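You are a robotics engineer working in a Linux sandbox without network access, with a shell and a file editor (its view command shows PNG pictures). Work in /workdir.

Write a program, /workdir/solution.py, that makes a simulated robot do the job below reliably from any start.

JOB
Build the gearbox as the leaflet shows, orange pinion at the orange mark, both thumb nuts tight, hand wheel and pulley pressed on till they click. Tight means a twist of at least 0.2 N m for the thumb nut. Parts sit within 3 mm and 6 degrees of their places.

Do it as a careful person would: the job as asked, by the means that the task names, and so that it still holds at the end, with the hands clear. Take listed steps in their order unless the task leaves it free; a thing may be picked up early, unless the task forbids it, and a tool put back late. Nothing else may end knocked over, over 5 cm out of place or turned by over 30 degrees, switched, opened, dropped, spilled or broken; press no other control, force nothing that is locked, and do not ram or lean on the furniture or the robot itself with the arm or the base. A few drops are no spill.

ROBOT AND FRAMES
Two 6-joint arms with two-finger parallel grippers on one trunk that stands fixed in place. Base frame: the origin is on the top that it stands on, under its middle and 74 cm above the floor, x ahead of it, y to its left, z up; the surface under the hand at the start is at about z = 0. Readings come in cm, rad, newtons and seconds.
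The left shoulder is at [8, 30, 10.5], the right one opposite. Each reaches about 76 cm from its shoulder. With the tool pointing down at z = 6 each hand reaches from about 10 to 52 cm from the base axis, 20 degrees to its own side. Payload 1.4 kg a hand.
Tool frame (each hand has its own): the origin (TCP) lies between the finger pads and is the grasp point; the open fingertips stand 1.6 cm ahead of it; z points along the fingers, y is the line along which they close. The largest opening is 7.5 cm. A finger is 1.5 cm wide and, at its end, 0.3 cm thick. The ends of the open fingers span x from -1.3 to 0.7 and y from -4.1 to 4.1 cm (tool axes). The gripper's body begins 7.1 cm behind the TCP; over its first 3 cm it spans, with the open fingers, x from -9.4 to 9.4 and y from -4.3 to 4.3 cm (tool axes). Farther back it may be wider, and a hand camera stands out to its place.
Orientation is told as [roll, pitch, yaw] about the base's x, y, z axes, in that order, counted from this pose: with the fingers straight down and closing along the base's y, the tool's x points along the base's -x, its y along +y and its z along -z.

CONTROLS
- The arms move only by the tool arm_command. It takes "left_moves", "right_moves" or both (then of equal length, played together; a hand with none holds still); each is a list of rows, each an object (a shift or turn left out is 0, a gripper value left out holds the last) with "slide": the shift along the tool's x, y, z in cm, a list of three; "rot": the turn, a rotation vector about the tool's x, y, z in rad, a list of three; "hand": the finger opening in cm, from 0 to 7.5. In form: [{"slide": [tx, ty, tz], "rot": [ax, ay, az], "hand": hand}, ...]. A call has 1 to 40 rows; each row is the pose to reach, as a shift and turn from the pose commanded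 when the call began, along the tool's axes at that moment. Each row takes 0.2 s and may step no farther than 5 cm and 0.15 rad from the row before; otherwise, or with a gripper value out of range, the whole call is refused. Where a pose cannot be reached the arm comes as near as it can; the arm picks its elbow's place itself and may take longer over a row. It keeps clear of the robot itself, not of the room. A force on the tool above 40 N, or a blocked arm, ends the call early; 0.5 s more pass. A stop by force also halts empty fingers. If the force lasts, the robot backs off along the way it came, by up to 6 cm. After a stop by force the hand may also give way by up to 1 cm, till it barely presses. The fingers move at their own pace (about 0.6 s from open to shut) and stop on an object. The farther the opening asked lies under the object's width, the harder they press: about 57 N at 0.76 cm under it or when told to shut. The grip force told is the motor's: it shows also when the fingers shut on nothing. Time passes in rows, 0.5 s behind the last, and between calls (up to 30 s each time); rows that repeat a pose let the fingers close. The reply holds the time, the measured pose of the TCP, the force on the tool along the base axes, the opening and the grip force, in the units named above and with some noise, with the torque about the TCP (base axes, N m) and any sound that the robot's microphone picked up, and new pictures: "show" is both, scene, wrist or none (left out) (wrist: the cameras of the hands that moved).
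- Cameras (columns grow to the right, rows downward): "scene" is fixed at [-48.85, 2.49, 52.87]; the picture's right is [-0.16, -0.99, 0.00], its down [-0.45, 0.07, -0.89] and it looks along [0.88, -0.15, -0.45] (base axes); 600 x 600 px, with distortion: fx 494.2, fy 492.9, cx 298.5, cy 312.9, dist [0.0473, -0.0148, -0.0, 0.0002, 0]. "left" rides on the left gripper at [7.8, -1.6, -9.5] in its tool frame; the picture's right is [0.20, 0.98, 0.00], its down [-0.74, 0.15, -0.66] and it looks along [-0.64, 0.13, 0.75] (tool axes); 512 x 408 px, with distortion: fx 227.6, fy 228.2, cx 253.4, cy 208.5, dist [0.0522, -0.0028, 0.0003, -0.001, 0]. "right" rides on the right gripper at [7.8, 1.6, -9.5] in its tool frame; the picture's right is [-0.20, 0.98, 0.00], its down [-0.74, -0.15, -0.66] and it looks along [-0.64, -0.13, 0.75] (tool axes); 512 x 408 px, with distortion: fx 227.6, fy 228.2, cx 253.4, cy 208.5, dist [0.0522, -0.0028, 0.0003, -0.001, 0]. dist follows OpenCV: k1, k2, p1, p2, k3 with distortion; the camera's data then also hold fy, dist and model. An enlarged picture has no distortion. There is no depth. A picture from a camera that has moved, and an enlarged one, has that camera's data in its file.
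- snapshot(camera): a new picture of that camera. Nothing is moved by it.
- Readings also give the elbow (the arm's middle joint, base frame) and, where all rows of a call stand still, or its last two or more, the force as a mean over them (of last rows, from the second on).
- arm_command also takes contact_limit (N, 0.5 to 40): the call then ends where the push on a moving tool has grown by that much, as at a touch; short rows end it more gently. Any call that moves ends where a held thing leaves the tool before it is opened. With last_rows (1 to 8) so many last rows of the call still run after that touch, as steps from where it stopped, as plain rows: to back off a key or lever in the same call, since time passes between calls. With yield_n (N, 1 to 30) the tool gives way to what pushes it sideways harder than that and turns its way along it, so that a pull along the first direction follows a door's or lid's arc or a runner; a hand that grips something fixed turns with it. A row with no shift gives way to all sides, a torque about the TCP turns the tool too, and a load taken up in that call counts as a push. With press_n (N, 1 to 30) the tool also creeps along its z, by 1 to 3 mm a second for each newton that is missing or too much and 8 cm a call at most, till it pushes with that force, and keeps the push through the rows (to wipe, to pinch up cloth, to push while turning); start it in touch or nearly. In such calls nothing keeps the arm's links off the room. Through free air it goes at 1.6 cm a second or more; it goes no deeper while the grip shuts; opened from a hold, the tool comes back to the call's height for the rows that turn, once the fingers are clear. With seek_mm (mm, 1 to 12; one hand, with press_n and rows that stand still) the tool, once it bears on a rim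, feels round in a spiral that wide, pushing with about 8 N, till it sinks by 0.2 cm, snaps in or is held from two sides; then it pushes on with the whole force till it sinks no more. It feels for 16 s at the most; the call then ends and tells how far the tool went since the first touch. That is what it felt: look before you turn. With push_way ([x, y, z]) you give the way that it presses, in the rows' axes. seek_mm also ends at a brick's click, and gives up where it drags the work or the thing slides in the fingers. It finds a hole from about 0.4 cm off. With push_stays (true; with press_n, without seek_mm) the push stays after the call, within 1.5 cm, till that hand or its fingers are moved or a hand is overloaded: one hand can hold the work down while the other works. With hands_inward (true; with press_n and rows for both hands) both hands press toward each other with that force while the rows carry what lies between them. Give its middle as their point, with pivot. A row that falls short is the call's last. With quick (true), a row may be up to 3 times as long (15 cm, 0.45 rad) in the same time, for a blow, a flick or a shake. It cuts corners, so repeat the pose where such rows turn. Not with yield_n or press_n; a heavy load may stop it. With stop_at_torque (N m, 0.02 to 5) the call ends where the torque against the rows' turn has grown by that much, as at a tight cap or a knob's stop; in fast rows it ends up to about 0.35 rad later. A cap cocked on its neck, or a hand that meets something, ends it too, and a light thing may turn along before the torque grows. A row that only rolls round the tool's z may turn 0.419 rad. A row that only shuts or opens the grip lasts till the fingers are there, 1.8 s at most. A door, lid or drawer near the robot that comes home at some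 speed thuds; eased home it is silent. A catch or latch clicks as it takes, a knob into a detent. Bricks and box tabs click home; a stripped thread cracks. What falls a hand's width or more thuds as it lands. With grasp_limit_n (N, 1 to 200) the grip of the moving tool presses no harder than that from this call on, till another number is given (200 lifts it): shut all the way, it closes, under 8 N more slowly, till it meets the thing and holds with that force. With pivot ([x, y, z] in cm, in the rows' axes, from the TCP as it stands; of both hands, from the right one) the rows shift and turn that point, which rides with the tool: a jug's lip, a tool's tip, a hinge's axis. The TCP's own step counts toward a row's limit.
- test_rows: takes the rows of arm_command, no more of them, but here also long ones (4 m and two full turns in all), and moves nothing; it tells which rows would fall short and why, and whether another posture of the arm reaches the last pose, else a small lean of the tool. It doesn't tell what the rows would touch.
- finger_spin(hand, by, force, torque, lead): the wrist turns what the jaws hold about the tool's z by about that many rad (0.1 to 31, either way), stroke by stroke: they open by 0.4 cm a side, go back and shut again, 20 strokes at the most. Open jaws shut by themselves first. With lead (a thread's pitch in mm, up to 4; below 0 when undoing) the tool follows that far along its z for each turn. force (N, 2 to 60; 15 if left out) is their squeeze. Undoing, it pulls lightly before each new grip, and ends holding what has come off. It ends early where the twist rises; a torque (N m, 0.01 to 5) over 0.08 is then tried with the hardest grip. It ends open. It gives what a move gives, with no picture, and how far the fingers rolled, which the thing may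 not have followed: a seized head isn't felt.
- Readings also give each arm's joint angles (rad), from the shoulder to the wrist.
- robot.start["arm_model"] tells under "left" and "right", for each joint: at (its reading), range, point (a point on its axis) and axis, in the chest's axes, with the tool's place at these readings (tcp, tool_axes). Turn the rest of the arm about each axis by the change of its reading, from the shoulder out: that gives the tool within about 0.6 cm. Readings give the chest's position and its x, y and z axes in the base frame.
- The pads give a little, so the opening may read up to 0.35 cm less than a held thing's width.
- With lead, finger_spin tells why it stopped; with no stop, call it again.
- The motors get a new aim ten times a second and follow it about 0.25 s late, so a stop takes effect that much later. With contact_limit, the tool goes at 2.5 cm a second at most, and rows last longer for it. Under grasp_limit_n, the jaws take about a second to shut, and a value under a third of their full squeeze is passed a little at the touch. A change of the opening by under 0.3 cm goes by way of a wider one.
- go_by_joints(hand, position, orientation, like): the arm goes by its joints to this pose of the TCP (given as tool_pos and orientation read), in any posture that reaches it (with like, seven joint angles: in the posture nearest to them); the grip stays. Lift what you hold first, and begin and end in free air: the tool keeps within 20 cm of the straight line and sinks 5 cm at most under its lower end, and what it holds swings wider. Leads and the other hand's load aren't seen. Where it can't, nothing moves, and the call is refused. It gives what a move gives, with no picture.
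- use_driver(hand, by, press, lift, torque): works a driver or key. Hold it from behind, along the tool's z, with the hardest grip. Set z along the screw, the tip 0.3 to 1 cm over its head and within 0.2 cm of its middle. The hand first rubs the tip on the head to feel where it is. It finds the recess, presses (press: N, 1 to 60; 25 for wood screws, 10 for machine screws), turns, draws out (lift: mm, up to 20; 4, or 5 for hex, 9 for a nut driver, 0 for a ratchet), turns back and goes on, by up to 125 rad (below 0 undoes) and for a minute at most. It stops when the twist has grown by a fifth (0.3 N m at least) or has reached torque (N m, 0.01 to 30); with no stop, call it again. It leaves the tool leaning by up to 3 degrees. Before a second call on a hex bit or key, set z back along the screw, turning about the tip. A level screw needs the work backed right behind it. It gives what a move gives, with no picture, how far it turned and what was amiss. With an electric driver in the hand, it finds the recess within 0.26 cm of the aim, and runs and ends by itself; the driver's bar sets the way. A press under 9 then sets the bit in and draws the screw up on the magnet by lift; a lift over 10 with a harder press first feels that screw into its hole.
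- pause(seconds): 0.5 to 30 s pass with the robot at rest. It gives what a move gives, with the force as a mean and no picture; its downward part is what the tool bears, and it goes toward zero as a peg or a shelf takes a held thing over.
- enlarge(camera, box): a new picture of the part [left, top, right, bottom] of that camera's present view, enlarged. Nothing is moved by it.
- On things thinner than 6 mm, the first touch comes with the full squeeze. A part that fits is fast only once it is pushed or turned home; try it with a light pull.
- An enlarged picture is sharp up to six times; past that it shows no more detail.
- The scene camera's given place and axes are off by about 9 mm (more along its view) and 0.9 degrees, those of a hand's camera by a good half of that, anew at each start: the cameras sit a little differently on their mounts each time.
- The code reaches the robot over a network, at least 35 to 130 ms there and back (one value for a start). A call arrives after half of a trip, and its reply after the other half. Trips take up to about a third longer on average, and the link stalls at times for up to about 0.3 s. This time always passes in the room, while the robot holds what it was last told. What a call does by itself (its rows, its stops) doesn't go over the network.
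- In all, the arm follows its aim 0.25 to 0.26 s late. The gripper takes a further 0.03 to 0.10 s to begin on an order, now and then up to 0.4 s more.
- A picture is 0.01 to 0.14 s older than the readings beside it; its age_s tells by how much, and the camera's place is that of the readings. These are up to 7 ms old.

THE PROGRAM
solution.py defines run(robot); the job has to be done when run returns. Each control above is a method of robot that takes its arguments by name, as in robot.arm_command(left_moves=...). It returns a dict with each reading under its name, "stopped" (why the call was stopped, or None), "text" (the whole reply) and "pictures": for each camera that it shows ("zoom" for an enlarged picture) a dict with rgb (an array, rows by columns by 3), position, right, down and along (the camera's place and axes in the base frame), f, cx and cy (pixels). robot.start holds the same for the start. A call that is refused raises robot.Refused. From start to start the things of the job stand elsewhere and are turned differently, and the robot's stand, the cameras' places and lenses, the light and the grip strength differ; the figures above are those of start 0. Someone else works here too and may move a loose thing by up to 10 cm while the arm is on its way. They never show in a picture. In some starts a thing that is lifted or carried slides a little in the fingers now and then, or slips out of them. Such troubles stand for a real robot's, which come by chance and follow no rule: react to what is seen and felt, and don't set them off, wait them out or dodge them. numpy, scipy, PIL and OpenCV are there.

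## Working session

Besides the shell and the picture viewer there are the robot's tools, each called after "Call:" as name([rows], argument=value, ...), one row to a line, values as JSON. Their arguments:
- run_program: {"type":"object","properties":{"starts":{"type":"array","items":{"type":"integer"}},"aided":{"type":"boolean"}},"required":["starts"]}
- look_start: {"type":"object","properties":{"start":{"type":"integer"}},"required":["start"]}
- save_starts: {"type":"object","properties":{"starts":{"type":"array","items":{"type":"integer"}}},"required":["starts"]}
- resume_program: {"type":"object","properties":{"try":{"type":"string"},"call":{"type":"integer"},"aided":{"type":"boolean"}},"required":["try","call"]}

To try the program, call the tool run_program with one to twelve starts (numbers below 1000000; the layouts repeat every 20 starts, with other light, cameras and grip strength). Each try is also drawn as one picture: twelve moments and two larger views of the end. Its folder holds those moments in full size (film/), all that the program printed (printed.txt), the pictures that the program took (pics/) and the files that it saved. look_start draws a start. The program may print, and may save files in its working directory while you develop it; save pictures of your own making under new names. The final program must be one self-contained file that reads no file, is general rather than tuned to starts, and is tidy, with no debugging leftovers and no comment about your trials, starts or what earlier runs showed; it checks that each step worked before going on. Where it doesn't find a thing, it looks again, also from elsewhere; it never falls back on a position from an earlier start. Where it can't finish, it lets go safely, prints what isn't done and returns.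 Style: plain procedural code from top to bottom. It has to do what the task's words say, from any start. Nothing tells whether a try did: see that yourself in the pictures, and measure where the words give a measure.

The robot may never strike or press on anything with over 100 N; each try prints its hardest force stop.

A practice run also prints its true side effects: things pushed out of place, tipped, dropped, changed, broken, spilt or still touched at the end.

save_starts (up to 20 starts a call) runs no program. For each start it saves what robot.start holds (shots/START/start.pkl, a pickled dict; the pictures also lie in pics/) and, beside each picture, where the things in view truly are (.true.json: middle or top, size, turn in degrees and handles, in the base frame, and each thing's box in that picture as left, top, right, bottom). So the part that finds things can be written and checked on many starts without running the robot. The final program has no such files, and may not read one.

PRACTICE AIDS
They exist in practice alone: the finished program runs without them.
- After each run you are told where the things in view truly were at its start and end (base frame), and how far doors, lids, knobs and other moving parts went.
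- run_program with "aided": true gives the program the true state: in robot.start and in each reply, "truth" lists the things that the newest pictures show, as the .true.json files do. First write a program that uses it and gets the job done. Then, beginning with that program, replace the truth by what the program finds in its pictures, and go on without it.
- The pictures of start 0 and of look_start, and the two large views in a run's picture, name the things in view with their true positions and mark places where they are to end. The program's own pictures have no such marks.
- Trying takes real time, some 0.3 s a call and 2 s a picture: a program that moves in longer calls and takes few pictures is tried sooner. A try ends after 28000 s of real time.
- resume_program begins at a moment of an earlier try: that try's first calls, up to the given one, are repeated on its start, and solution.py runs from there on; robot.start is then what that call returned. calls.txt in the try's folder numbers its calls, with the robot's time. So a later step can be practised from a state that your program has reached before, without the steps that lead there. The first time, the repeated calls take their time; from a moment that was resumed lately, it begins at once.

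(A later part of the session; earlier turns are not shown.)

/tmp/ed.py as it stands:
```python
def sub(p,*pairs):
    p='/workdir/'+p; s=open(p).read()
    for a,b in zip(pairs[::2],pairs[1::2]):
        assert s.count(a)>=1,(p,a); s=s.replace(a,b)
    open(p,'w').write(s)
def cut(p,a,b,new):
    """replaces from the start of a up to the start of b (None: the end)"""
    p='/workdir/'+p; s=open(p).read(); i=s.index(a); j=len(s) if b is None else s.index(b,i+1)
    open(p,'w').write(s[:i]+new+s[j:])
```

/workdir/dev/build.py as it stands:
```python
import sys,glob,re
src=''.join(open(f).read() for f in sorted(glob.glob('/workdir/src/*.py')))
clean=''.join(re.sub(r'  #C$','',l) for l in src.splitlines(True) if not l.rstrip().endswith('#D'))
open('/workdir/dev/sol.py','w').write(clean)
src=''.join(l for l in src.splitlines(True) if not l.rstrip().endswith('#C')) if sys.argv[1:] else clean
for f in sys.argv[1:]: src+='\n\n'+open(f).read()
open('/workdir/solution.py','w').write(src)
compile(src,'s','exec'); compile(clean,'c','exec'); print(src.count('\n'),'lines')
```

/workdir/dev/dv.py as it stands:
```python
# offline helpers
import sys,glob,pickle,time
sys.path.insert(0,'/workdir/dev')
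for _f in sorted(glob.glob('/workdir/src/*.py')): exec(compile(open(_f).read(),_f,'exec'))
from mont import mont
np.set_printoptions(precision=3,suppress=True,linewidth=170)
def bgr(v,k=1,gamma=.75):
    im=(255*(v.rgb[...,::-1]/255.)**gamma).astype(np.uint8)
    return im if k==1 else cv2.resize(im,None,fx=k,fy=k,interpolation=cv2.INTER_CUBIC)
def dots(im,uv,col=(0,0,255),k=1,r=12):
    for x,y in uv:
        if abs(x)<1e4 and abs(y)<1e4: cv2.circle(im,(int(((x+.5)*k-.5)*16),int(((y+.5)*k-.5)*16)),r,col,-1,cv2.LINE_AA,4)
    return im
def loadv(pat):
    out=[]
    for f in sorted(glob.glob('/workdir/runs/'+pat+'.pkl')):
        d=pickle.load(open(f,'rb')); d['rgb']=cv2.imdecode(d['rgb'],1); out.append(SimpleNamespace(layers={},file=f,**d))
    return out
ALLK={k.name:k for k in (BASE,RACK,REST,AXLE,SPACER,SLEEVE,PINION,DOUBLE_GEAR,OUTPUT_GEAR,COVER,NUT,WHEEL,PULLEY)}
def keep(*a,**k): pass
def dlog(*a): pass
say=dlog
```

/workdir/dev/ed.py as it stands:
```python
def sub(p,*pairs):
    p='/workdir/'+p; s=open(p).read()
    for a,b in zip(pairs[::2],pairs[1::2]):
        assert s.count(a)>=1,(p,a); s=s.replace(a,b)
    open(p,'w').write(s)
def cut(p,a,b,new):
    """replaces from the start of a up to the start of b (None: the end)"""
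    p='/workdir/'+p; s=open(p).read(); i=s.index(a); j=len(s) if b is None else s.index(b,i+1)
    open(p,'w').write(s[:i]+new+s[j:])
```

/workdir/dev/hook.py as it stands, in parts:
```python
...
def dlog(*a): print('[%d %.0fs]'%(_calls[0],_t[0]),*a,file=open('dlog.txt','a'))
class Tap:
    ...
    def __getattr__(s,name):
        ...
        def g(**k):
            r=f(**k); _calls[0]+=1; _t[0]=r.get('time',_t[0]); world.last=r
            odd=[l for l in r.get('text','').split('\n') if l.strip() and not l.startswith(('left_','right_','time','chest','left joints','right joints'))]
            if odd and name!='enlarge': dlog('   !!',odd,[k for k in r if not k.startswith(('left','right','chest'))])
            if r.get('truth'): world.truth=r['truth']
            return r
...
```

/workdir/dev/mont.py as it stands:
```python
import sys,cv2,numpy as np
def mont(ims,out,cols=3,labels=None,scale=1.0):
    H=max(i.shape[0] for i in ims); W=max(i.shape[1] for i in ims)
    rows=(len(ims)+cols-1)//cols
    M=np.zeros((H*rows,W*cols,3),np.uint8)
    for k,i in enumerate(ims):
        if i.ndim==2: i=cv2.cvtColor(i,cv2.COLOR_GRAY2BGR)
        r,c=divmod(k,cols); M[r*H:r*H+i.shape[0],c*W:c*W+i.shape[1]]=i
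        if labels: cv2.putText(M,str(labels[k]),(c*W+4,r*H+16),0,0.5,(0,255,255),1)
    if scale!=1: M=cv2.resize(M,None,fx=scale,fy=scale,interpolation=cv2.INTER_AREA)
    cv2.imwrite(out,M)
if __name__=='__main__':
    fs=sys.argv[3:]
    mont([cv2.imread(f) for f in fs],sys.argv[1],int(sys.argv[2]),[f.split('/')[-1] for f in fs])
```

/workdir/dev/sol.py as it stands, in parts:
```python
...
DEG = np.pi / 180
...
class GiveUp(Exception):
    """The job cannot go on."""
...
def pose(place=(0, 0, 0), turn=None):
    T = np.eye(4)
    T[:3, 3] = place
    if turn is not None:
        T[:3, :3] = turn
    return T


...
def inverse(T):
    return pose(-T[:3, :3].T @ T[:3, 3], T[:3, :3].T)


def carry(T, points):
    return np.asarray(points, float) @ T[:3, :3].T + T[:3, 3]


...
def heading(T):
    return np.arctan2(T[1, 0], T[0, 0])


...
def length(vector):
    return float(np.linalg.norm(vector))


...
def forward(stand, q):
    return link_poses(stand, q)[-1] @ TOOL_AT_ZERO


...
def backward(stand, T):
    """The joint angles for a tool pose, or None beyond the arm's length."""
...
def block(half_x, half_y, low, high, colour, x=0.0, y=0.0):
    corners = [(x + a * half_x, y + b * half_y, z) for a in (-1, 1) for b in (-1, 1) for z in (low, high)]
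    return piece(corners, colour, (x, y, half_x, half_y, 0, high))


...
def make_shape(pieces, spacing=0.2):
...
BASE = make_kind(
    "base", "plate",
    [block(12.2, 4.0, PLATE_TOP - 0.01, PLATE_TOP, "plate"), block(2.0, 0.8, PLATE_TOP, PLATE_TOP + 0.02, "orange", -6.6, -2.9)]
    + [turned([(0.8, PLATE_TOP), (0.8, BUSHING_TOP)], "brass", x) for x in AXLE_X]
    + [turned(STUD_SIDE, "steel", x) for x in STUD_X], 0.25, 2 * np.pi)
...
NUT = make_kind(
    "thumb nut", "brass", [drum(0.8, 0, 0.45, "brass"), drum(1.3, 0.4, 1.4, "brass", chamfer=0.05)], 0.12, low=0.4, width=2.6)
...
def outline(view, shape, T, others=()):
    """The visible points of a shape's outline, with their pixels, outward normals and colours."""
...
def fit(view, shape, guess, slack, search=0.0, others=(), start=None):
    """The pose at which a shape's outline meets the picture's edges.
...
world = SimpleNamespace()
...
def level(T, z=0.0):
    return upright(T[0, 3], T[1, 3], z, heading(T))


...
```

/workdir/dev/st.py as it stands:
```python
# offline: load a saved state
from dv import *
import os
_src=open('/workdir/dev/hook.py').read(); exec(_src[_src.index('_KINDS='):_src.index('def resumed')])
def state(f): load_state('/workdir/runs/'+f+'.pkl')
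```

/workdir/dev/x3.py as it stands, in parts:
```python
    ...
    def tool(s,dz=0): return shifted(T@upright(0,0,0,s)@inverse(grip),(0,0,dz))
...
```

View /tmp/a.png

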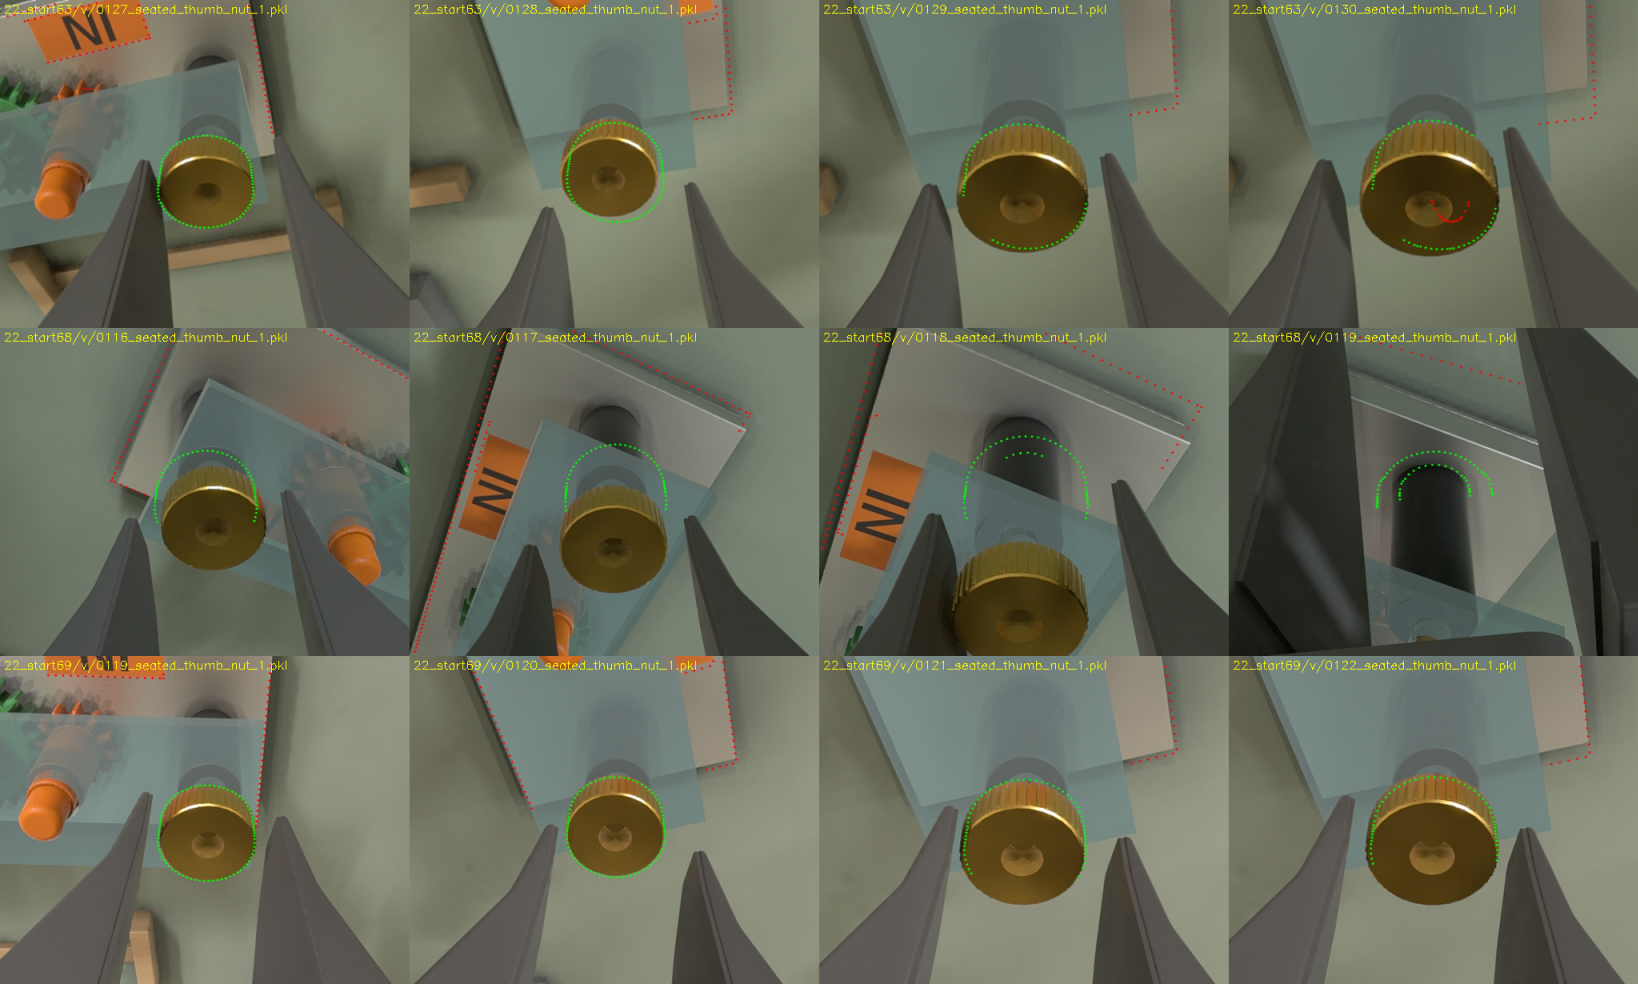

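```bash
cd /workdir; grep -v "stops so far" runs/022_start68/dlog.txt | sed -n '/== thumb nut 1/,/^\[466/p' | cut -c1-180 | head -40; cd dev; cat > t_n2.py <<'E'
from dv import *
CB=make_shape(BASE.shape.pieces+[block(11.6,2.5,5.45,5.95,"teal")],0.25)
for s in (63,66,67,68,69):
    vs=loadv('022_start%d/v/*seat*_thumb*'%s)[:7]
    print(s); base=None
    for v in vs:
        if base is None: base=level(v.base)
        oth=[(ALLK[n].shape,T) for n,T in v.things if n not in('base','cover','thumb nut') and length((T-base)[:2,3])<11]
        seated='seated' in v.tag
        x=-10.2
        if seated:
            g=base@pose((x,0,6.75))
            r=fit(v,NUT.shape,g,(0.01,0.01,1e-3,0.5,0.5,0.5),0.8)
            r2=fit(v,NUT.shape,g,(0.01,0.01,1e-3,0.5,0.5,0.08),0.8)
            oth.append((NUT.shape,r.pose))
        else: oth.append((NUT.shape,v.tool@v.grip))
        b=fit(v,CB,base,(0.004,0.004,0.01,0.3,0.3,0.08),0.8,oth)
        print(v.file[-28:],'base %.2f/%d'%(b.found,b.points),carry(b.pose,(x,0,6.75)),'%.2f'%(heading(b.pose)/DEG), *(['nut %.2f/%d'%(r.found,r.points),r.pose[:3,3],r2.pose[:3,3]] if seated else []))
E
python3 t_n2.py
```

```text
[405 674s] == thumb nut 1 cpu 54
[405 674s] pick thumb nut right cost 1.5 lean 0 [37.64 -7.83  0.  ]
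[407 680s]   stand thumb nut found 0.90/78 match 0.90 moved mm [-0.55  0.49  0.1 ] z 0.01
[410 683s]   stand thumb nut found 0.81/78 match 0.90 moved mm [-0.4  -0.16  0.17] z 0.03
[412 686s]   at grip, off mm [-0.43 -0.05  1.39] F [-2.7, -2.2, -0.2]
[413 687s]   shut: gap 2.44 grip N 54.1
[416 691s]   held thumb nut found 0.98/45 wide 0.98 moved mm [-0.56  0.13  0.04] wide [-0.75  0.1   0.31] [0.01 0.18] gap 2.44
[416 691s]   base found 0.97/101 moved mm [-1.82 -0.14  0.18] turned 0.19
[419 694s]   held thumb nut found 0.93/45 wide 0.96 moved mm [-0.61  0.17  0.01] wide [-0.8   0.15  0.23] [ 0.15 -0.24] gap 2.44
[419 694s]   base found 0.94/52 moved mm [ 0.63  1.22 -0.78] turned -0.00
[419 694s]   hover miss mm [ 0.49 -0.87  6.02] tilt [-0.11 -0.31]
[420 696s]   hover miss mm [-0.92  0.7   1.68] tilt [-0.04 -0.23]
[421 698s]   hover miss mm [-0.48  0.31 -3.14] tilt [0.27 0.53]
[422 700s]   entered mm [-0.27  0.33 -4.46] F [5.0, 6.6, 3.6]
[426 703s]   held thumb nut found 0.93/45 wide 0.93 moved mm [-0.46  0.1   0.06] wide [-0.47  0.09  0.17] [-0.02  1.12] gap 2.44
[426 703s]   base found 0.98/48 moved mm [0.83 0.02 0.17] turned 0.36
[426 703s]   hover miss mm [-0.54 -0.57  3.99] tilt [0.52 0.68]
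[427 705s]   hover miss mm [-0.37 -0.63  3.59] tilt [-0.29 -0.35]
[428 707s]   hover miss mm [-0.51 -0.4   3.14] tilt [-0.77 -0.42]
[430 710s]   entered mm [ 0.65  1.64 -3.78] F [0.6, -1.0, 15.8]
[434 713s]   held thumb nut found 0.93/45 wide 0.93 moved mm [-0.69  0.09 -0.07] wide [-0.66  0.09 -0.11] [-0.07  0.22] gap 2.44
[434 713s]   base found 0.98/46 moved mm [ 0.07 -0.41 -0.23] turned -0.13
[434 713s]   hover miss mm [-1.57  1.1   0.58] tilt [-0.19 -0.09]
[435 715s]   hover miss mm [-1.48  1.18  0.04] tilt [-0.74 -0.97]
[436 717s]   hover miss mm [-1.51  0.4  -1.59] tilt [-0.6  -0.79]
[438 720s]   entered mm [-1.34  0.83 -4.76] F [-3.5, -3.2, 26.5]
[441 722s]   base found 0.91/43 moved mm [-1.04 -0.56 -0.25] turned 0.44
[441 722s]   seated thumb nut 1 found 0.06/53 off mm [-0.47 -0.33  1.79]
[441 722s] screw right 31 lean 0
[443 728s]   base found 0.90/146 moved mm [ 1.99 -0.18  0.87] turned -1.37
[443 728s]   seated thumb nut 1 found 0.00/45 off mm [  0.04   0.06 -13.15]
[446 731s]   base found 0.69/145 moved mm [-0.54  0.74  0.26] turned -0.91
[446 731s]   seated thumb nut 1 found 0.00/66 off mm [ 0.1   0.13 -8.27]
[448 736s]   at grip, off mm [-3.49  3.58 20.92] F [-6.7, -0.2, 26.2]
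[458 752s]   idle [0.82 0.84 0.26 0.43 0.71 0.5  0.66 0.82 1.05 1.04]
[462 760s]   base found 0.21/19 moved mm [ 1.07 -4.92 -0.57] turned 0.33
[462 760s]   seated thumb nut 1 found 0.00/70 off mm [ 0.11  0.12 -8.  ]
[464 768s] ! thumb nut 1: the fingers missed the thumb nut 1
[465 770s] screw left 31 lean 8
[468 781s]   base found 0.15/110 moved mm [ 0.46 -1.33 -0.52] turned -0.14
63
/v/0125_seat_thumb_nut_1.pkl base 0.76/233 [23.554 -8.938  6.865] -45.19
/v/0126_seat_thumb_nut_1.pkl base 0.88/131 [23.514 -8.872  6.828] -45.41
/0127_seated_thumb_nut_1.pkl base 0.87/141 [23.364 -8.815  6.844] -45.13 nut 0.88/78 [23.441 -8.842  6.635] [23.402 -8.865  6.691]
/0128_seated_thumb_nut_1.pkl base 0.70/97 [23.573 -8.856  6.888] -44.90 nut 0.99/78 [23.537 -8.896  6.716] [23.543 -8.907  6.734]
/0129_seated_thumb_nut_1.pkl base 0.87/53 [23.56  -8.831  6.804] -44.90 nut 0.90/78 [23.532 -8.911  6.694] [23.542 -8.927  6.717]
/0130_seated_thumb_nut_1.pkl base 0.88/48 [23.487 -8.855  6.794] -45.05 nut 0.78/80 [23.509 -8.921  6.706] [23.518 -8.933  6.724]
/0131_seated_thumb_nut_1.pkl base 0.07/57 [23.586 -8.435  7.042] -46.55 nut 1.00/50 [23.383 -8.169  6.569] [23.399 -8.238  6.639]
66
/v/0111_seat_thumb_nut_1.pkl base 0.80/139 [28.599 19.28   6.783] -87.76
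/v/0112_seat_thumb_nut_1.pkl base 0.75/136 [28.442 19.437  6.836] -87.68
/v/0114_seat_thumb_nut_1.pkl base 0.58/162 [28.47  19.438  6.828] -87.49
/v/0117_seat_thumb_nut_1.pkl base 0.65/110 [28.497 19.24   6.794] -88.02
/v/0118_seat_thumb_nut_1.pkl base 0.73/73 [28.435 19.468  6.782] -88.60
/v/0127_seat_thumb_nut_1.pkl base 0.00/0 [28.484 19.389  6.75 ] -88.85
/v/0128_seat_thumb_nut_1.pkl base 0.57/129 [28.608 19.526  6.76 ] -88.87
67
/v/0114_seat_thumb_nut_1.pkl base 0.72/263 [30.117 15.461  6.9  ] -79.95
/v/0115_seat_thumb_nut_1.pkl base 0.66/173 [30.065 15.452  6.841] -80.41
/0116_seated_thumb_nut_1.pkl base 0.75/155 [30.135 15.5    6.837] -80.39 nut 0.99/78 [30.131 15.458  6.749] [30.132 15.458  6.748]
68
/v/0110_seat_thumb_nut_1.pkl base 0.67/210 [27.758 -2.574  6.95 ] 99.80
/v/0111_seat_thumb_nut_1.pkl base 0.73/118 [27.817 -2.499  6.883] 99.88
/v/0113_seat_thumb_nut_1.pkl base 0.66/110 [27.961 -2.456  6.9  ] 100.12
/v/0115_seat_thumb_nut_1.pkl base 0.64/108 [27.986 -2.505  6.837] 100.26
/0116_seated_thumb_nut_1.pkl base 0.68/100 [27.973 -2.541  6.788] 100.57 nut 0.91/78 [27.966 -2.499  6.656] [27.942 -2.518  6.699]
/0117_seated_thumb_nut_1.pkl base 0.90/206 [28.077 -2.535  6.787] 100.36 nut 0.97/78 [28.081 -2.588  6.724] [28.086 -2.595  6.736]
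/0118_seated_thumb_nut_1.pkl base 0.78/143 [27.975 -2.502  6.781] 100.33 nut 0.75/60 [28.054 -2.522  6.728] [28.058 -2.528  6.736]
69
/v/0117_seat_thumb_nut_1.pkl base 0.80/168 [31.018 18.56   6.855] -92.12
/v/0118_seat_thumb_nut_1.pkl base 0.73/110 [31.005 18.592  6.884] -92.20
/0119_seated_thumb_nut_1.pkl base 0.68/114 [30.994 18.672  6.832] -92.07 nut 0.96/78 [30.999 18.607  6.653] [30.963 18.609  6.703]
/0120_seated_thumb_nut_1.pkl base 0.73/93 [31.042 18.549  6.833] -91.97 nut 0.99/78 [30.982 18.534  6.686] [30.975 18.513  6.721]
/0121_seated_thumb_nut_1.pkl base 0.89/57 [31.121 18.57   6.853] -91.89 nut 0.86/78 [31.056 18.554  6.713] [31.053 18.542  6.729]
/0122_seated_thumb_nut_1.pkl base 0.86/51 [31.119 18.554  6.782] -91.88 nut 0.86/78 [31.05  18.502  6.688] [31.045 18.483  6.714]
/0123_seated_thumb_nut_1.pkl base 0.37/51 [31.96  18.822  6.685] -93.30 nut 1.00/60 [31.959 18.742  6.575] [31.923 18.697  6.643]
```

```bash
cd /workdir/dev; cat > t_n3.py <<'E'
from dv import *
CB=make_shape(BASE.shape.pieces+[block(11.6,2.5,5.45,5.95,"teal")],0.25)
ims=[];lab=[]
for s in (68,69,66):
    vs=loadv('022_start%d/v/*seat_thumb*'%s)[:4]
    for v in vs:
        print(s,v.arm.side,v.q/DEG,v.way,v.arm.errors[:6]/DEG)
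        base=level(v.base)
        oth=[(ALLK[n].shape,T) for n,T in v.things if n not in('base','cover','thumb nut') and length((T-base)[:2,3])<11]+[(NUT.shape,v.tool@v.grip)]
        b=fit(v,CB,base,(0.004,0.004,0.01,0.3,0.3,0.08),0.8,oth)
        im=bgr(v); dots(im,outline(v,CB,b.pose,oth).pixels,(0,0,255)); ims.append(im); lab.append('%d %.2f'%(s,b.found))
mont(ims[:2]+ims[4:10],'/tmp/a.png',4,lab[:2]+lab[4:10],1.0)
E
python3 t_n3.py; sed -n '418,440p' ../runs/022_start68/calls.txt | cut -c1-200; grep -n "!!" ../runs/022_start68/dlog.txt | grep -v "stops so far" | head -5 | cut -c1-300;  grep  "!!" ../runs/022_start68/dlog.txt | head -3 | cut -c1-400
```

```text
68 right [ 50.422  28.599 -20.963  -6.353  -2.131  -2.119] [ 1. -1. -1.  1. -1. -1.] [ 0.376 -0.232 -0.044 -1.71   1.206  2.776]
68 right [ 50.081  28.027 -14.419 -12.557  -1.966  -2.231] [ 1.  1.  1. -1.  1.  1.] [ 0.376 -0.232 -0.044 -1.71   1.206  2.776]
68 right [ 50.011  28.382 -13.997 -12.885  -1.955  -1.957] [ 1.  1.  1. -1.  1.  1.] [ 0.376 -0.232 -0.044 -1.71   1.206  2.776]
68 right [ 49.991  28.413 -12.418 -15.024  -1.979  -1.576] [ 1.  1.  1. -1.  1.  1.] [ 0.376 -0.232 -0.044 -1.71   1.206  2.776]
69 left [-21.355   9.547   5.503 -14.837   0.871 -12.877] [ 1. -1.  1. -1. -1. -1.] [-0.132 -0.028 -0.792 -0.008 -0.661  2.787]
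69 left [-21.917  10.516  10.146 -19.546   1.307 -12.635] [ 1.  1.  1. -1.  1.  1.] [-0.132 -0.028 -0.792 -0.008 -0.661  2.787]
66 right [ 67.076  47.893 -53.203 -26.934   4.146   2.12 ] [ 1. -1.  1. -1.  1.  1.] [-0.149 -0.092 -0.449  0.749 -1.868  2.978]
66 right [ 67.237  47.181 -47.179 -31.456   6.286   3.894] [ 1. -1.  1. -1.  1.  1.] [-0.149 -0.092 -0.449  0.749 -1.868  2.978]
66 right [ 69.226  48.696 -49.498 -29.562  13.203  13.176] [ 1. -1.  1. -1.  1.  1.] [-0.149 -0.092 -0.449  0.749 -1.868  2.978]
66 right [ 64.972  44.43  -45.938 -34.288 -14.452 -26.404] [ 1. -1.  1. -1. -1. -1.] [-0.149 -0.092 -0.449  0.749 -1.868  2.978]
418 694.5 s arm_command
419 694.6 s enlarge
420 696.5 s arm_command
421 698.4 s arm_command
422 700.0 s arm_command
423 700.0 s enlarge
424 701.4 s arm_command
425 703.2 s arm_command
426 703.2 s enlarge
427 705.1 s arm_command
428 706.9 s arm_command
429 708.7 s arm_command
430 710.2 s arm_command
431 710.3 s enlarge
432 711.5 s arm_command
433 713.3 s arm_command
434 713.3 s enlarge
435 715.2 s arm_command
436 717.0 s arm_command
437 718.8 s arm_command
438 720.5 s arm_command
439 721.3 s arm_command
440 722.5 s arm_command
162:[228 372s]    !! ["right hand out of reach, approached as far as the arm can: row 2 (row 2: the arm would meet the robot's body; short by 0.4 cm and 0.0 rad)"] ['stopped', 'text', 'time', 'pictures']
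[228 372s]    !! ["right hand out of reach, approached as far as the arm can: row 2 (row 2: the arm would meet the robot's body; short by 0.4 cm and 0.0 rad)"] ['stopped', 'text', 'time', 'pictures']
[439 721s]    !! ['stops so far: 1, the hardest at 40 N', 'stopped in row 2 (right hand): the force on the tool passed its limit at 40 N (the readings are from after the stop); the commanded pose is now the measured one'] ['stopped', 'text', 'time', 'stops so far', 'stopped in row 2 (right hand)', 'pictures']
[440 722s]    !! ['stops so far: 1, the hardest at 40 N'] ['stopped', 'text', 'time', 'stops so far', 'pictures']
```

View /tmp/a.png

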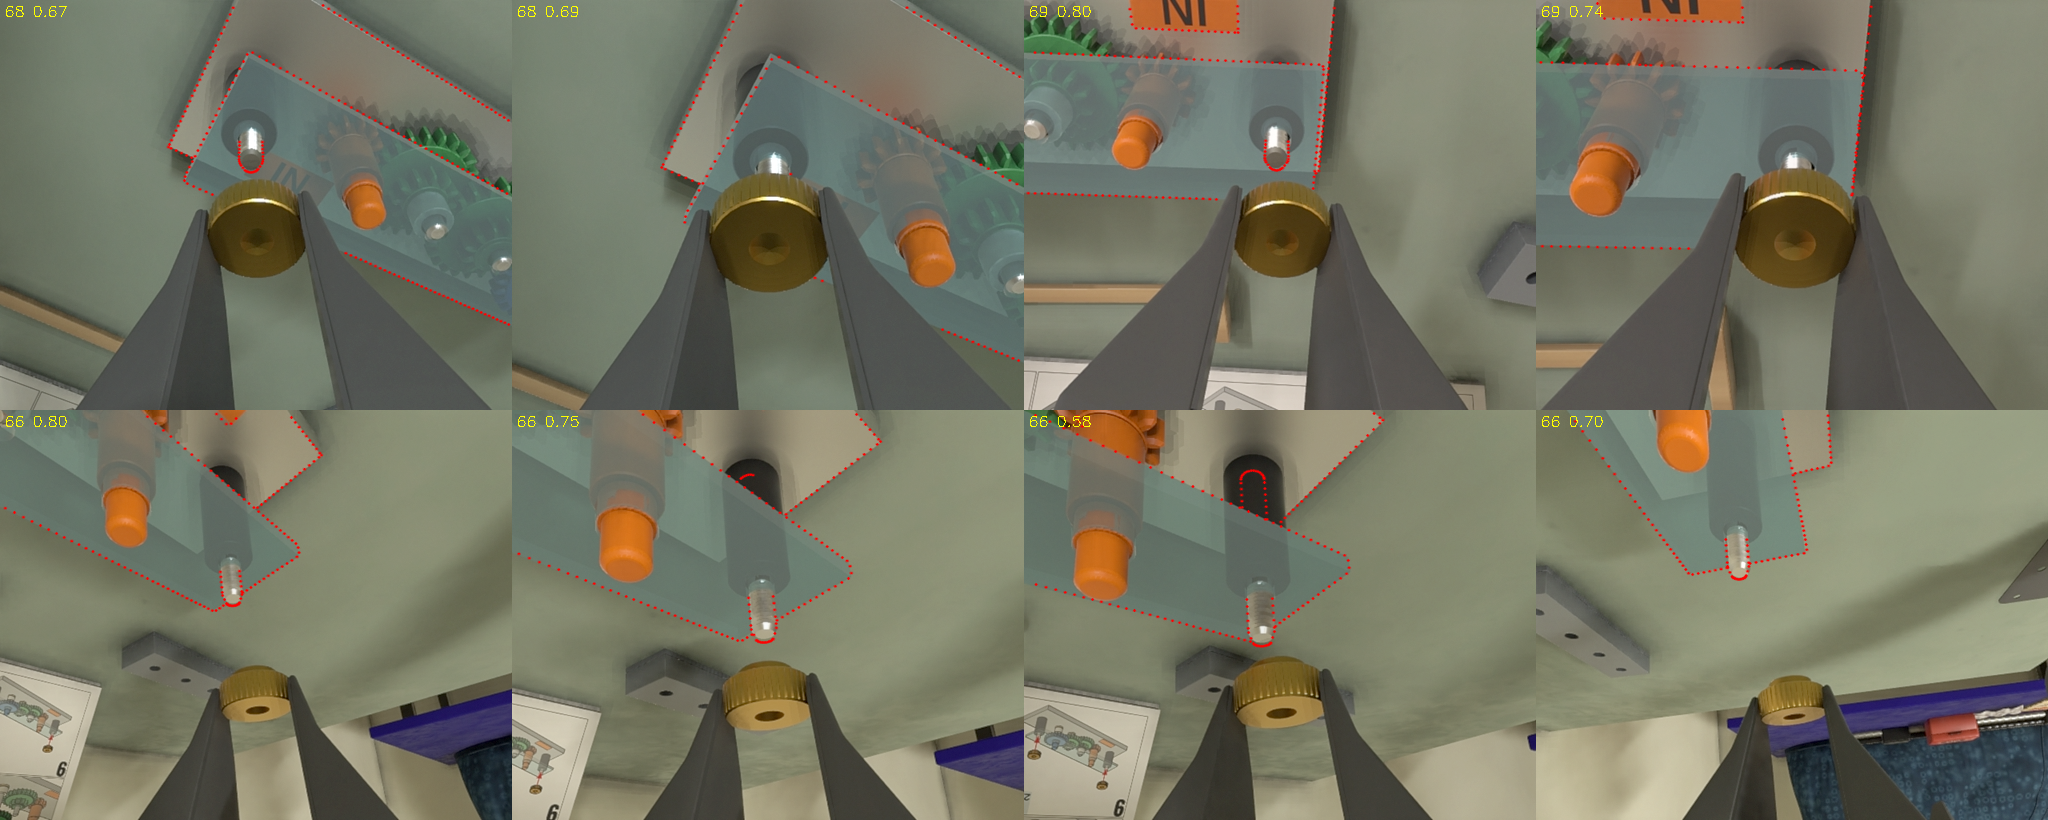

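```bash
cd /workdir; python3 - <<'E'
exec(open('/workdir/dev/ed.py').read())
sub('dev/hook.py',"if l.strip() and not l.startswith(('left_',","if l.strip() and not l.startswith(('stops so far','left_',")
sub('dev/hook.py',"if odd and name!='enlarge': dlog('   !!',odd,[k for k in r if not k.startswith(('left','right','chest'))])","if odd and name!='enlarge': dlog('   !!',odd)")
E
cat > dev/exp.py <<'E'
_send=send
_cmd={}
def send(arm,aims,gap=None,**o):
    if arm.side not in _cmd: _cmd[arm.side]=forward(arm.nominal,arm.aim)
    _cmd[arm.side]=_cmd[arm.side]@inverse(forward(arm.nominal,arm.aim))@forward(arm.nominal,aims[-1])
    r=_send(arm,aims,gap,**o)
    qc=backward(arm.nominal,_cmd[arm.side])
    dlog('      cmd-q',(qc-arm.q)/DEG,'aim-q',(aims[-1]-arm.q)/DEG,'q',arm.q/DEG,'F',r[arm.side+'_wrist_force'],len(aims))
    if _calls[0]>438: raise GiveUp('enough')
    return r
def clear_hands(): pass
E
python3 dev/build.py dev/hook.py dev/exp.py; ls runs/022_start68/state*; echo 022_start68/state405.pkl > dev/resume.txt
```

```text
2101 lines
runs/022_start68/state114.pkl
runs/022_start68/state134.pkl
runs/022_start68/state155.pkl
runs/022_start68/state177.pkl
runs/022_start68/state201.pkl
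runs/022_start68/state221.pkl
runs/022_start68/state244.pkl
runs/022_start68/state266.pkl
runs/022_start68/state286.pkl
runs/022_start68/state309.pkl
runs/022_start68/state332.pkl
runs/022_start68/state359.pkl
runs/022_start68/state383.pkl
runs/022_start68/state405.pkl
runs/022_start68/state60.pkl
runs/022_start68/state91.pkl
```

Call:
resume_program(try="022_start68", call=405)

```text
start 68: the program ran to its end; ended at 721 s after 34 calls; force stops 0; side effects: none; picture: runs/023_start68/film.png
truly, at the start (base frame, cm): gearbox base middle [26.0, 7.7, 3.7], turned 100.0 degrees; steel axle middle [46.4, 30.3, 3.2], turned -104.0 degrees; steel axle middle [45.6, 26.8, 3.2], turned -104.0 degrees; steel axle middle [44.7, 23.3, 3.2], turned -104.0 degrees; steel axle middle [43.9, 19.8, 3.2], turned -104.0 degrees; short spacer middle [14.7, -2.9, 0.6], turned 117.0 degrees; short spacer middle [35.3, 1.1, 0.6], turned 124.0 degrees; short spacer middle [47.1, 12.6, 0.6], turned -58.0 degrees; short spacer middle [35.8, 5.6, 0.6], turned -23.0 degrees; pillar sleeve middle [31.0, 27.9, 2.0], turned -34.0 degrees; pillar sleeve middle [44.6, 36.4, 2.0], turned 39.0 degrees; input pinion middle [20.5, -21.1, 2.8], turned -116.0 degrees; double gear middle [34.3, -21.8, 1.2], turned -84.0 degrees; double gear middle [46.5, -33.4, 1.2], turned -67.0 degrees; output gear middle [27.2, -17.7, 1.6], turned -93.0 degrees; acrylic cover middle [47.2, -2.2, 1.9], turned -89.0 degrees
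truly, at the end (base frame, cm): gearbox base middle [26.1, 7.6, 3.7], turned 100.0 degrees; steel axle middle [26.4, 5.8, 3.2], turned 155.0 degrees; steel axle middle [25.7, 9.4, 3.2], turned -119.0 degrees; steel axle middle [27.0, 2.2, 3.2], turned -81.0 degrees; short spacer middle [26.4, 5.8, 4.8], turned -48.0 degrees; pillar sleeve middle [27.8, -2.5, 3.4], turned -83.0 degrees; pillar sleeve middle [24.3, 17.6, 3.4], turned 108.0 degrees; input pinion middle [27.0, 2.2, 4.6], turned -70.0 degrees; double gear middle [25.8, 9.4, 4.2], turned -33.0 degrees; double gear middle [26.4, 5.8, 3.0], turned 33.0 degrees; output gear middle [25.1, 13.0, 5.8], turned -58.0 degrees; acrylic cover middle [26.1, 7.6, 5.7], turned -80.0 degrees; thumb nut middle [27.8, -2.4, 7.4], turned -81.0 degrees; thumb nut middle [46.2, -25.8, 0.7], turned -94.0 degrees; hand wheel middle [36.4, -41.6, 1.6], turned -47.0 degrees; output pulley middle [32.3, -33.0, 0.7], turned 57.0 degrees
[426 704s] ! thumb nut 1: the thumb nut 1 is not home
Stopped: enough
Not done: thumb nut 1, thumb nut 2, pulley, hand wheel
[439 721s] cpu 5
```

```bash
cd /workdir; cut -c1-230 runs/023_start68/dlog.txt
```

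```text
[405 0s] == thumb nut 1 cpu 1
[405 0s] pick thumb nut right cost 1.5 lean 0 [37.64 -7.83  0.  ]
[406 680s]       cmd-q [-0.04  0.09  1.58 -1.12  0.4   1.14] aim-q [-0.04  0.09  1.58 -1.12  0.4   1.14] q [ 33.19  39.7  -20.04 -17.68  -1.46   0.87] F [0.6, 0.4, 2.5] 20
[407 680s]   stand thumb nut found 0.92/78 match 0.90 moved mm [-0.71  0.63  0.05] z 0.01
[408 681s]       cmd-q [ 0.35 -2.51  1.8  -1.19 -0.73  1.14] aim-q [ 0.1  -1.68  0.79 -0.66 -0.58  0.68] q [ 34.17  39.46 -19.16 -18.17  -1.66   1.45] F [5.5, 2.7, 0.4] 5
[409 683s]       cmd-q [-0.12 -2.45  1.26 -0.88 -0.76  1.13] aim-q [-0.19 -0.89  0.   -0.26 -0.48  0.68] q [ 33.56  39.3  -15.29 -22.27  -1.76   1.47] F [5.8, 3.3, -1.0] 3
[410 683s]   stand thumb nut found 0.88/78 match 0.90 moved mm [0.36 0.07 0.17] z 0.02
[411 684s]       cmd-q [ 0.36 -0.2   1.2  -0.84  0.39  1.03] aim-q [ 0.18  1.3   0.49 -0.53  0.69  0.6 ] q [ 34.08  39.22 -15.62 -22.32  -1.75   1.54] F [1.9, 1.0, 2.1] 6
[412 686s]       cmd-q [ 0.34  0.33  1.36 -0.91  0.51  0.95] aim-q [ 0.27  1.45  0.68 -0.63  0.69  0.62] q [ 34.11  39.3  -15.05 -23.22  -1.75   1.62] F [1.2, -0.2, 2.0] 4
[412 686s]   at grip, off mm [0.25 1.81 4.  ] F [1.2, -0.2, 2.0]
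[413 687s]       cmd-q [ 0.34  0.32  1.33 -0.87  0.28  0.84] aim-q [ 0.29  0.93  0.48 -0.53  0.35  0.59] q [ 34.11  39.3  -15.01 -23.25  -1.52   1.74] F [0.4, -0.6, 3.6] 2
[413 687s]   shut: gap 2.43 grip N 53.8
[414 688s]       cmd-q [ 0.39 -2.33  0.35 -0.09  0.48  0.95] aim-q [ 0.34 -1.69 -0.52  0.25  0.54  0.7 ] q [ 34.05  39.29 -18.73 -18.89  -1.48   1.74] F [-1.4, -1.6, -3.5] 4
[415 691s]       cmd-q [ 0.29 -2.57  0.04  0.17 -0.47  1.03] aim-q [-0.01 -1.16 -1.4   1.05 -0.6   0.59] q [ 49.26  28.53 -21.02  -6.7   -1.88   6.74] F [2.0, 1.6, -2.4] 8
[416 691s]   held thumb nut found 0.94/48 wide 0.96 moved mm [-0.11  0.08  0.03] wide [-0.19  0.05  0.15] [-0.16  0.16] gap 2.43
[416 691s]   base found 0.95/87 moved mm [-1.76  0.34 -0.17] turned 0.16
[417 692s]       cmd-q [-0.11 -2.2   0.79 -0.49 -0.87  0.95] aim-q [-0.11 -0.63 -0.28  0.15 -0.83  0.62] q [ 48.53  27.61 -14.39 -12.81  -1.84   6.82] F [5.1, 6.1, 2.1] 5
[418 694s]       cmd-q [ 0.53  0.3   0.72 -0.44  0.65  1.25] aim-q [ 0.33  1.56  0.44 -0.5   1.06  1.  ] q [ 48.98  27.34 -14.4  -12.84  -2.55   6.71] F [0.4, -0.5, 1.4] 6
[419 694s]   held thumb nut found 0.94/48 wide 0.94 moved mm [-0.07  0.08  0.01] wide [-0.03  0.07 -0.02] [-0.15  0.36] gap 2.43
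[419 694s]   base found 0.95/43 moved mm [ 0.45  0.7  -0.24] turned 0.05
[419 694s]   hover miss mm [-1.1   0.47  7.13] tilt [ 0.24 -0.64]
[420 696s]       cmd-q [ 0.55  0.49  0.73 -0.39  0.77  1.  ] aim-q [ 0.31  1.13  0.53 -0.52  0.69  0.45] q [ 49.09  27.6  -13.39 -14.06  -2.04   7.09] F [0.6, -1.0, 1.5] 6
[420 696s]   hover miss mm [0.08 0.61 0.92] tilt [-0.1  -0.28]
[421 698s]       cmd-q [ 0.4   0.16  1.08 -0.59  0.7   1.11] aim-q [ 0.15  0.59  0.87 -0.76  0.52  0.81] q [ 49.22  28.12 -13.71 -13.83  -1.86   7.  ] F [-0.6, -0.6, 1.4] 6
[421 698s]   hover miss mm [ 0.03  0.83 -0.83] tilt [0.04 0.17]
[422 700s]       cmd-q [ 0.44 -0.17  1.01 -0.49  0.65  1.06] aim-q [ 0.33  0.6   0.45 -0.46  0.52  0.65] q [ 49.07  28.12 -13.3  -14.12  -1.87   6.96] F [1.8, 0.1, 2.1] 6
[423 701s]       cmd-q [ 0.45 -1.71  1.48 -1.    0.71  1.03] aim-q [ 0.3  -0.62  1.03 -1.1   0.61  0.66] q [ 49.1   27.44 -12.   -15.39  -1.91   7.11] F [6.1, 5.7, 4.3] 5
[423 701s]   entered mm [ 0.14  0.11 -4.78] F [6.1, 5.7, 4.3]
[424 702s]       cmd-q [ 0.48 -1.69  1.12 -0.79  0.55  1.  ] aim-q [ 0.03  0.02 -0.68  0.36 -0.1  -0.03] q [ 49.08  27.43 -11.64 -15.6   -1.76   7.14] F [5.2, 4.1, 1.4] 2
[425 704s]       cmd-q [ 0.55 -1.75 -0.22  0.27  0.75  1.07] aim-q [ 0.07  0.02 -2.11  1.44  0.11  0.02] q [ 49.    27.41 -13.2  -13.63  -1.81   7.12] F [-0.3, -1.3, -3.5] 3
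[426 704s]   base found 0.97/39 moved mm [-0.55 -0.53 -0.02] turned 0.15
[426 704s]   seated thumb nut 1 found 0.93/54 off mm [ 1.18  0.36 11.03]
[426 704s] ! thumb nut 1: the thumb nut 1 is not home
[427 705s]       cmd-q [ 0.48 -1.79 -0.37  0.21  0.66  1.  ] aim-q [-0.09 -0.05 -0.47  0.09 -0.04 -0.09] q [ 49.09  27.45 -14.95 -11.8   -1.71   7.21] F [-0.5, -0.9, -3.7] 2
[428 707s]       cmd-q [-0.   -1.98  1.11 -0.75 -0.23  1.49] aim-q [-0.44 -0.14  0.3  -0.08 -0.76  0.54] q [ 46.94  26.35 -12.07 -14.11  -1.66  25.18] F [3.9, 6.0, 2.2] 7
[429 707s]   base found 0.96/26 moved mm [-0.08  0.45  0.34] turned -0.57
[429 707s]   seated thumb nut 1 found 1.00/51 off mm [ 1.59 -0.36 13.57]
[430 709s]       cmd-q [-0.05  0.44 -0.33  0.32 -0.51 -0.07] aim-q [-0.32  1.51 -0.96  0.53 -0.7  -0.86] q [ 46.83  26.69 -12.86 -12.99  -1.72  25.11] F [-5.1, -4.2, -1.9] 5
[431 710s]       cmd-q [-0.08  0.63  0.71 -0.57 -0.67 -0.1 ] aim-q [-0.31  1.09 -0.09 -0.03 -0.61 -0.73] q [ 46.84  27.09 -11.57 -14.29  -1.84  25.07] F [-0.9, 0.1, 2.4] 2
[432 710s]   base found 0.95/22 moved mm [-0.03  0.18  0.  ] turned -0.22
[432 710s]   seated thumb nut 1 found 0.02/51 off mm [ 0.32 -0.02  4.7 ]
[433 712s]       cmd-q [ 0.48  0.47  0.88 -0.42  0.54  0.99] aim-q [ 0.25  0.75  0.72 -0.43  0.76  0.38] q [ 46.96  27.61  -8.56 -17.9   -2.    25.14] F [0.1, -1.9, 1.8] 6
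[434 713s]       cmd-q [ 0.38 -1.68 -0.27  0.13  0.44 -0.21] aim-q [ 0.2  -1.24 -0.58 -0.04  0.47 -0.51] q [ 47.06  27.55  -9.74 -15.96  -1.73  24.64] F [-1.6, -2.1, -3.2] 3
[434 713s]   at grip, off mm [-1.17 -0.88  0.91] F [-1.6, -2.1, -3.2]
[435 714s]       cmd-q [ 0.33 -1.62 -0.3   0.14  0.55 -0.1 ] aim-q [ 0.23 -0.87 -1.19  0.87  0.68 -0.59] q [ 47.12  27.49  -9.71 -15.97  -1.83  24.53] F [-0.9, -2.2, -0.2] 2
[435 714s]   shut: gap 2.47 grip N 53.6
[436 716s]       cmd-q [ 0.32 -1.61 -0.28  0.22  0.37 -0.11] aim-q [-0.01  0.01 -0.3   0.23 -0.12 -0.01] q [ 47.13  27.47  -9.73 -16.04  -1.66  24.54] F [1.9, 0.8, -1.8] 2
[437 716s]       cmd-q [ 0.35 -1.72 -0.16  0.33  0.55 -0.08] aim-q [ 0.01 -0.1  -0.19  0.34  0.07  0.01] q [ 47.11  27.57 -12.11 -14.02  -1.67  24.53] F [-2.1, -1.2, -2.6] 2
[438 716s]   base found 0.81/21 moved mm [ 0.1  -0.56  0.01] turned -0.41
[438 716s]   seated thumb nut 1 found 0.00/25 off mm [  0.04   0.05 -11.9 ]
[438 716s] screw left 31 lean 8
[439 721s]       cmd-q [-0.99 -1.69  1.32  0.69 -0.39 -0.86] aim-q [ 0.35 -0.42  0.94  1.01  0.62  0.71] q [ -0.8  -21.67  17.26 -10.2    0.03  -1.44] F [3.7, 1.1, 3.4] 15
[439 721s] cpu 5
```

```bash
cd /workdir/dev; cat > t_n4.py <<'E'
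from st import *
for f in ('022_start68/state332','022_start68/state383','022_start68/state405','022_start63/state488'):
    state(f); print(f,np.linalg.svd(world.base.pose[:3,:3])[1]-1,np.linalg.svd(world.rack.pose[:3,:3])[1]-1)
E
python3 t_n4.py
```

```text
022_start68/state332 [ 0.  0. -0.] [ 0.  0. -0.]
022_start68/state383 [ 0.     0.    -0.002] [ 0.  0. -0.]
022_start68/state405 [ 0.001  0.    -0.007] [ 0.  0. -0.]
022_start63/state488 [ 0.003 -0.001 -0.001] [0. 0. 0.]
```

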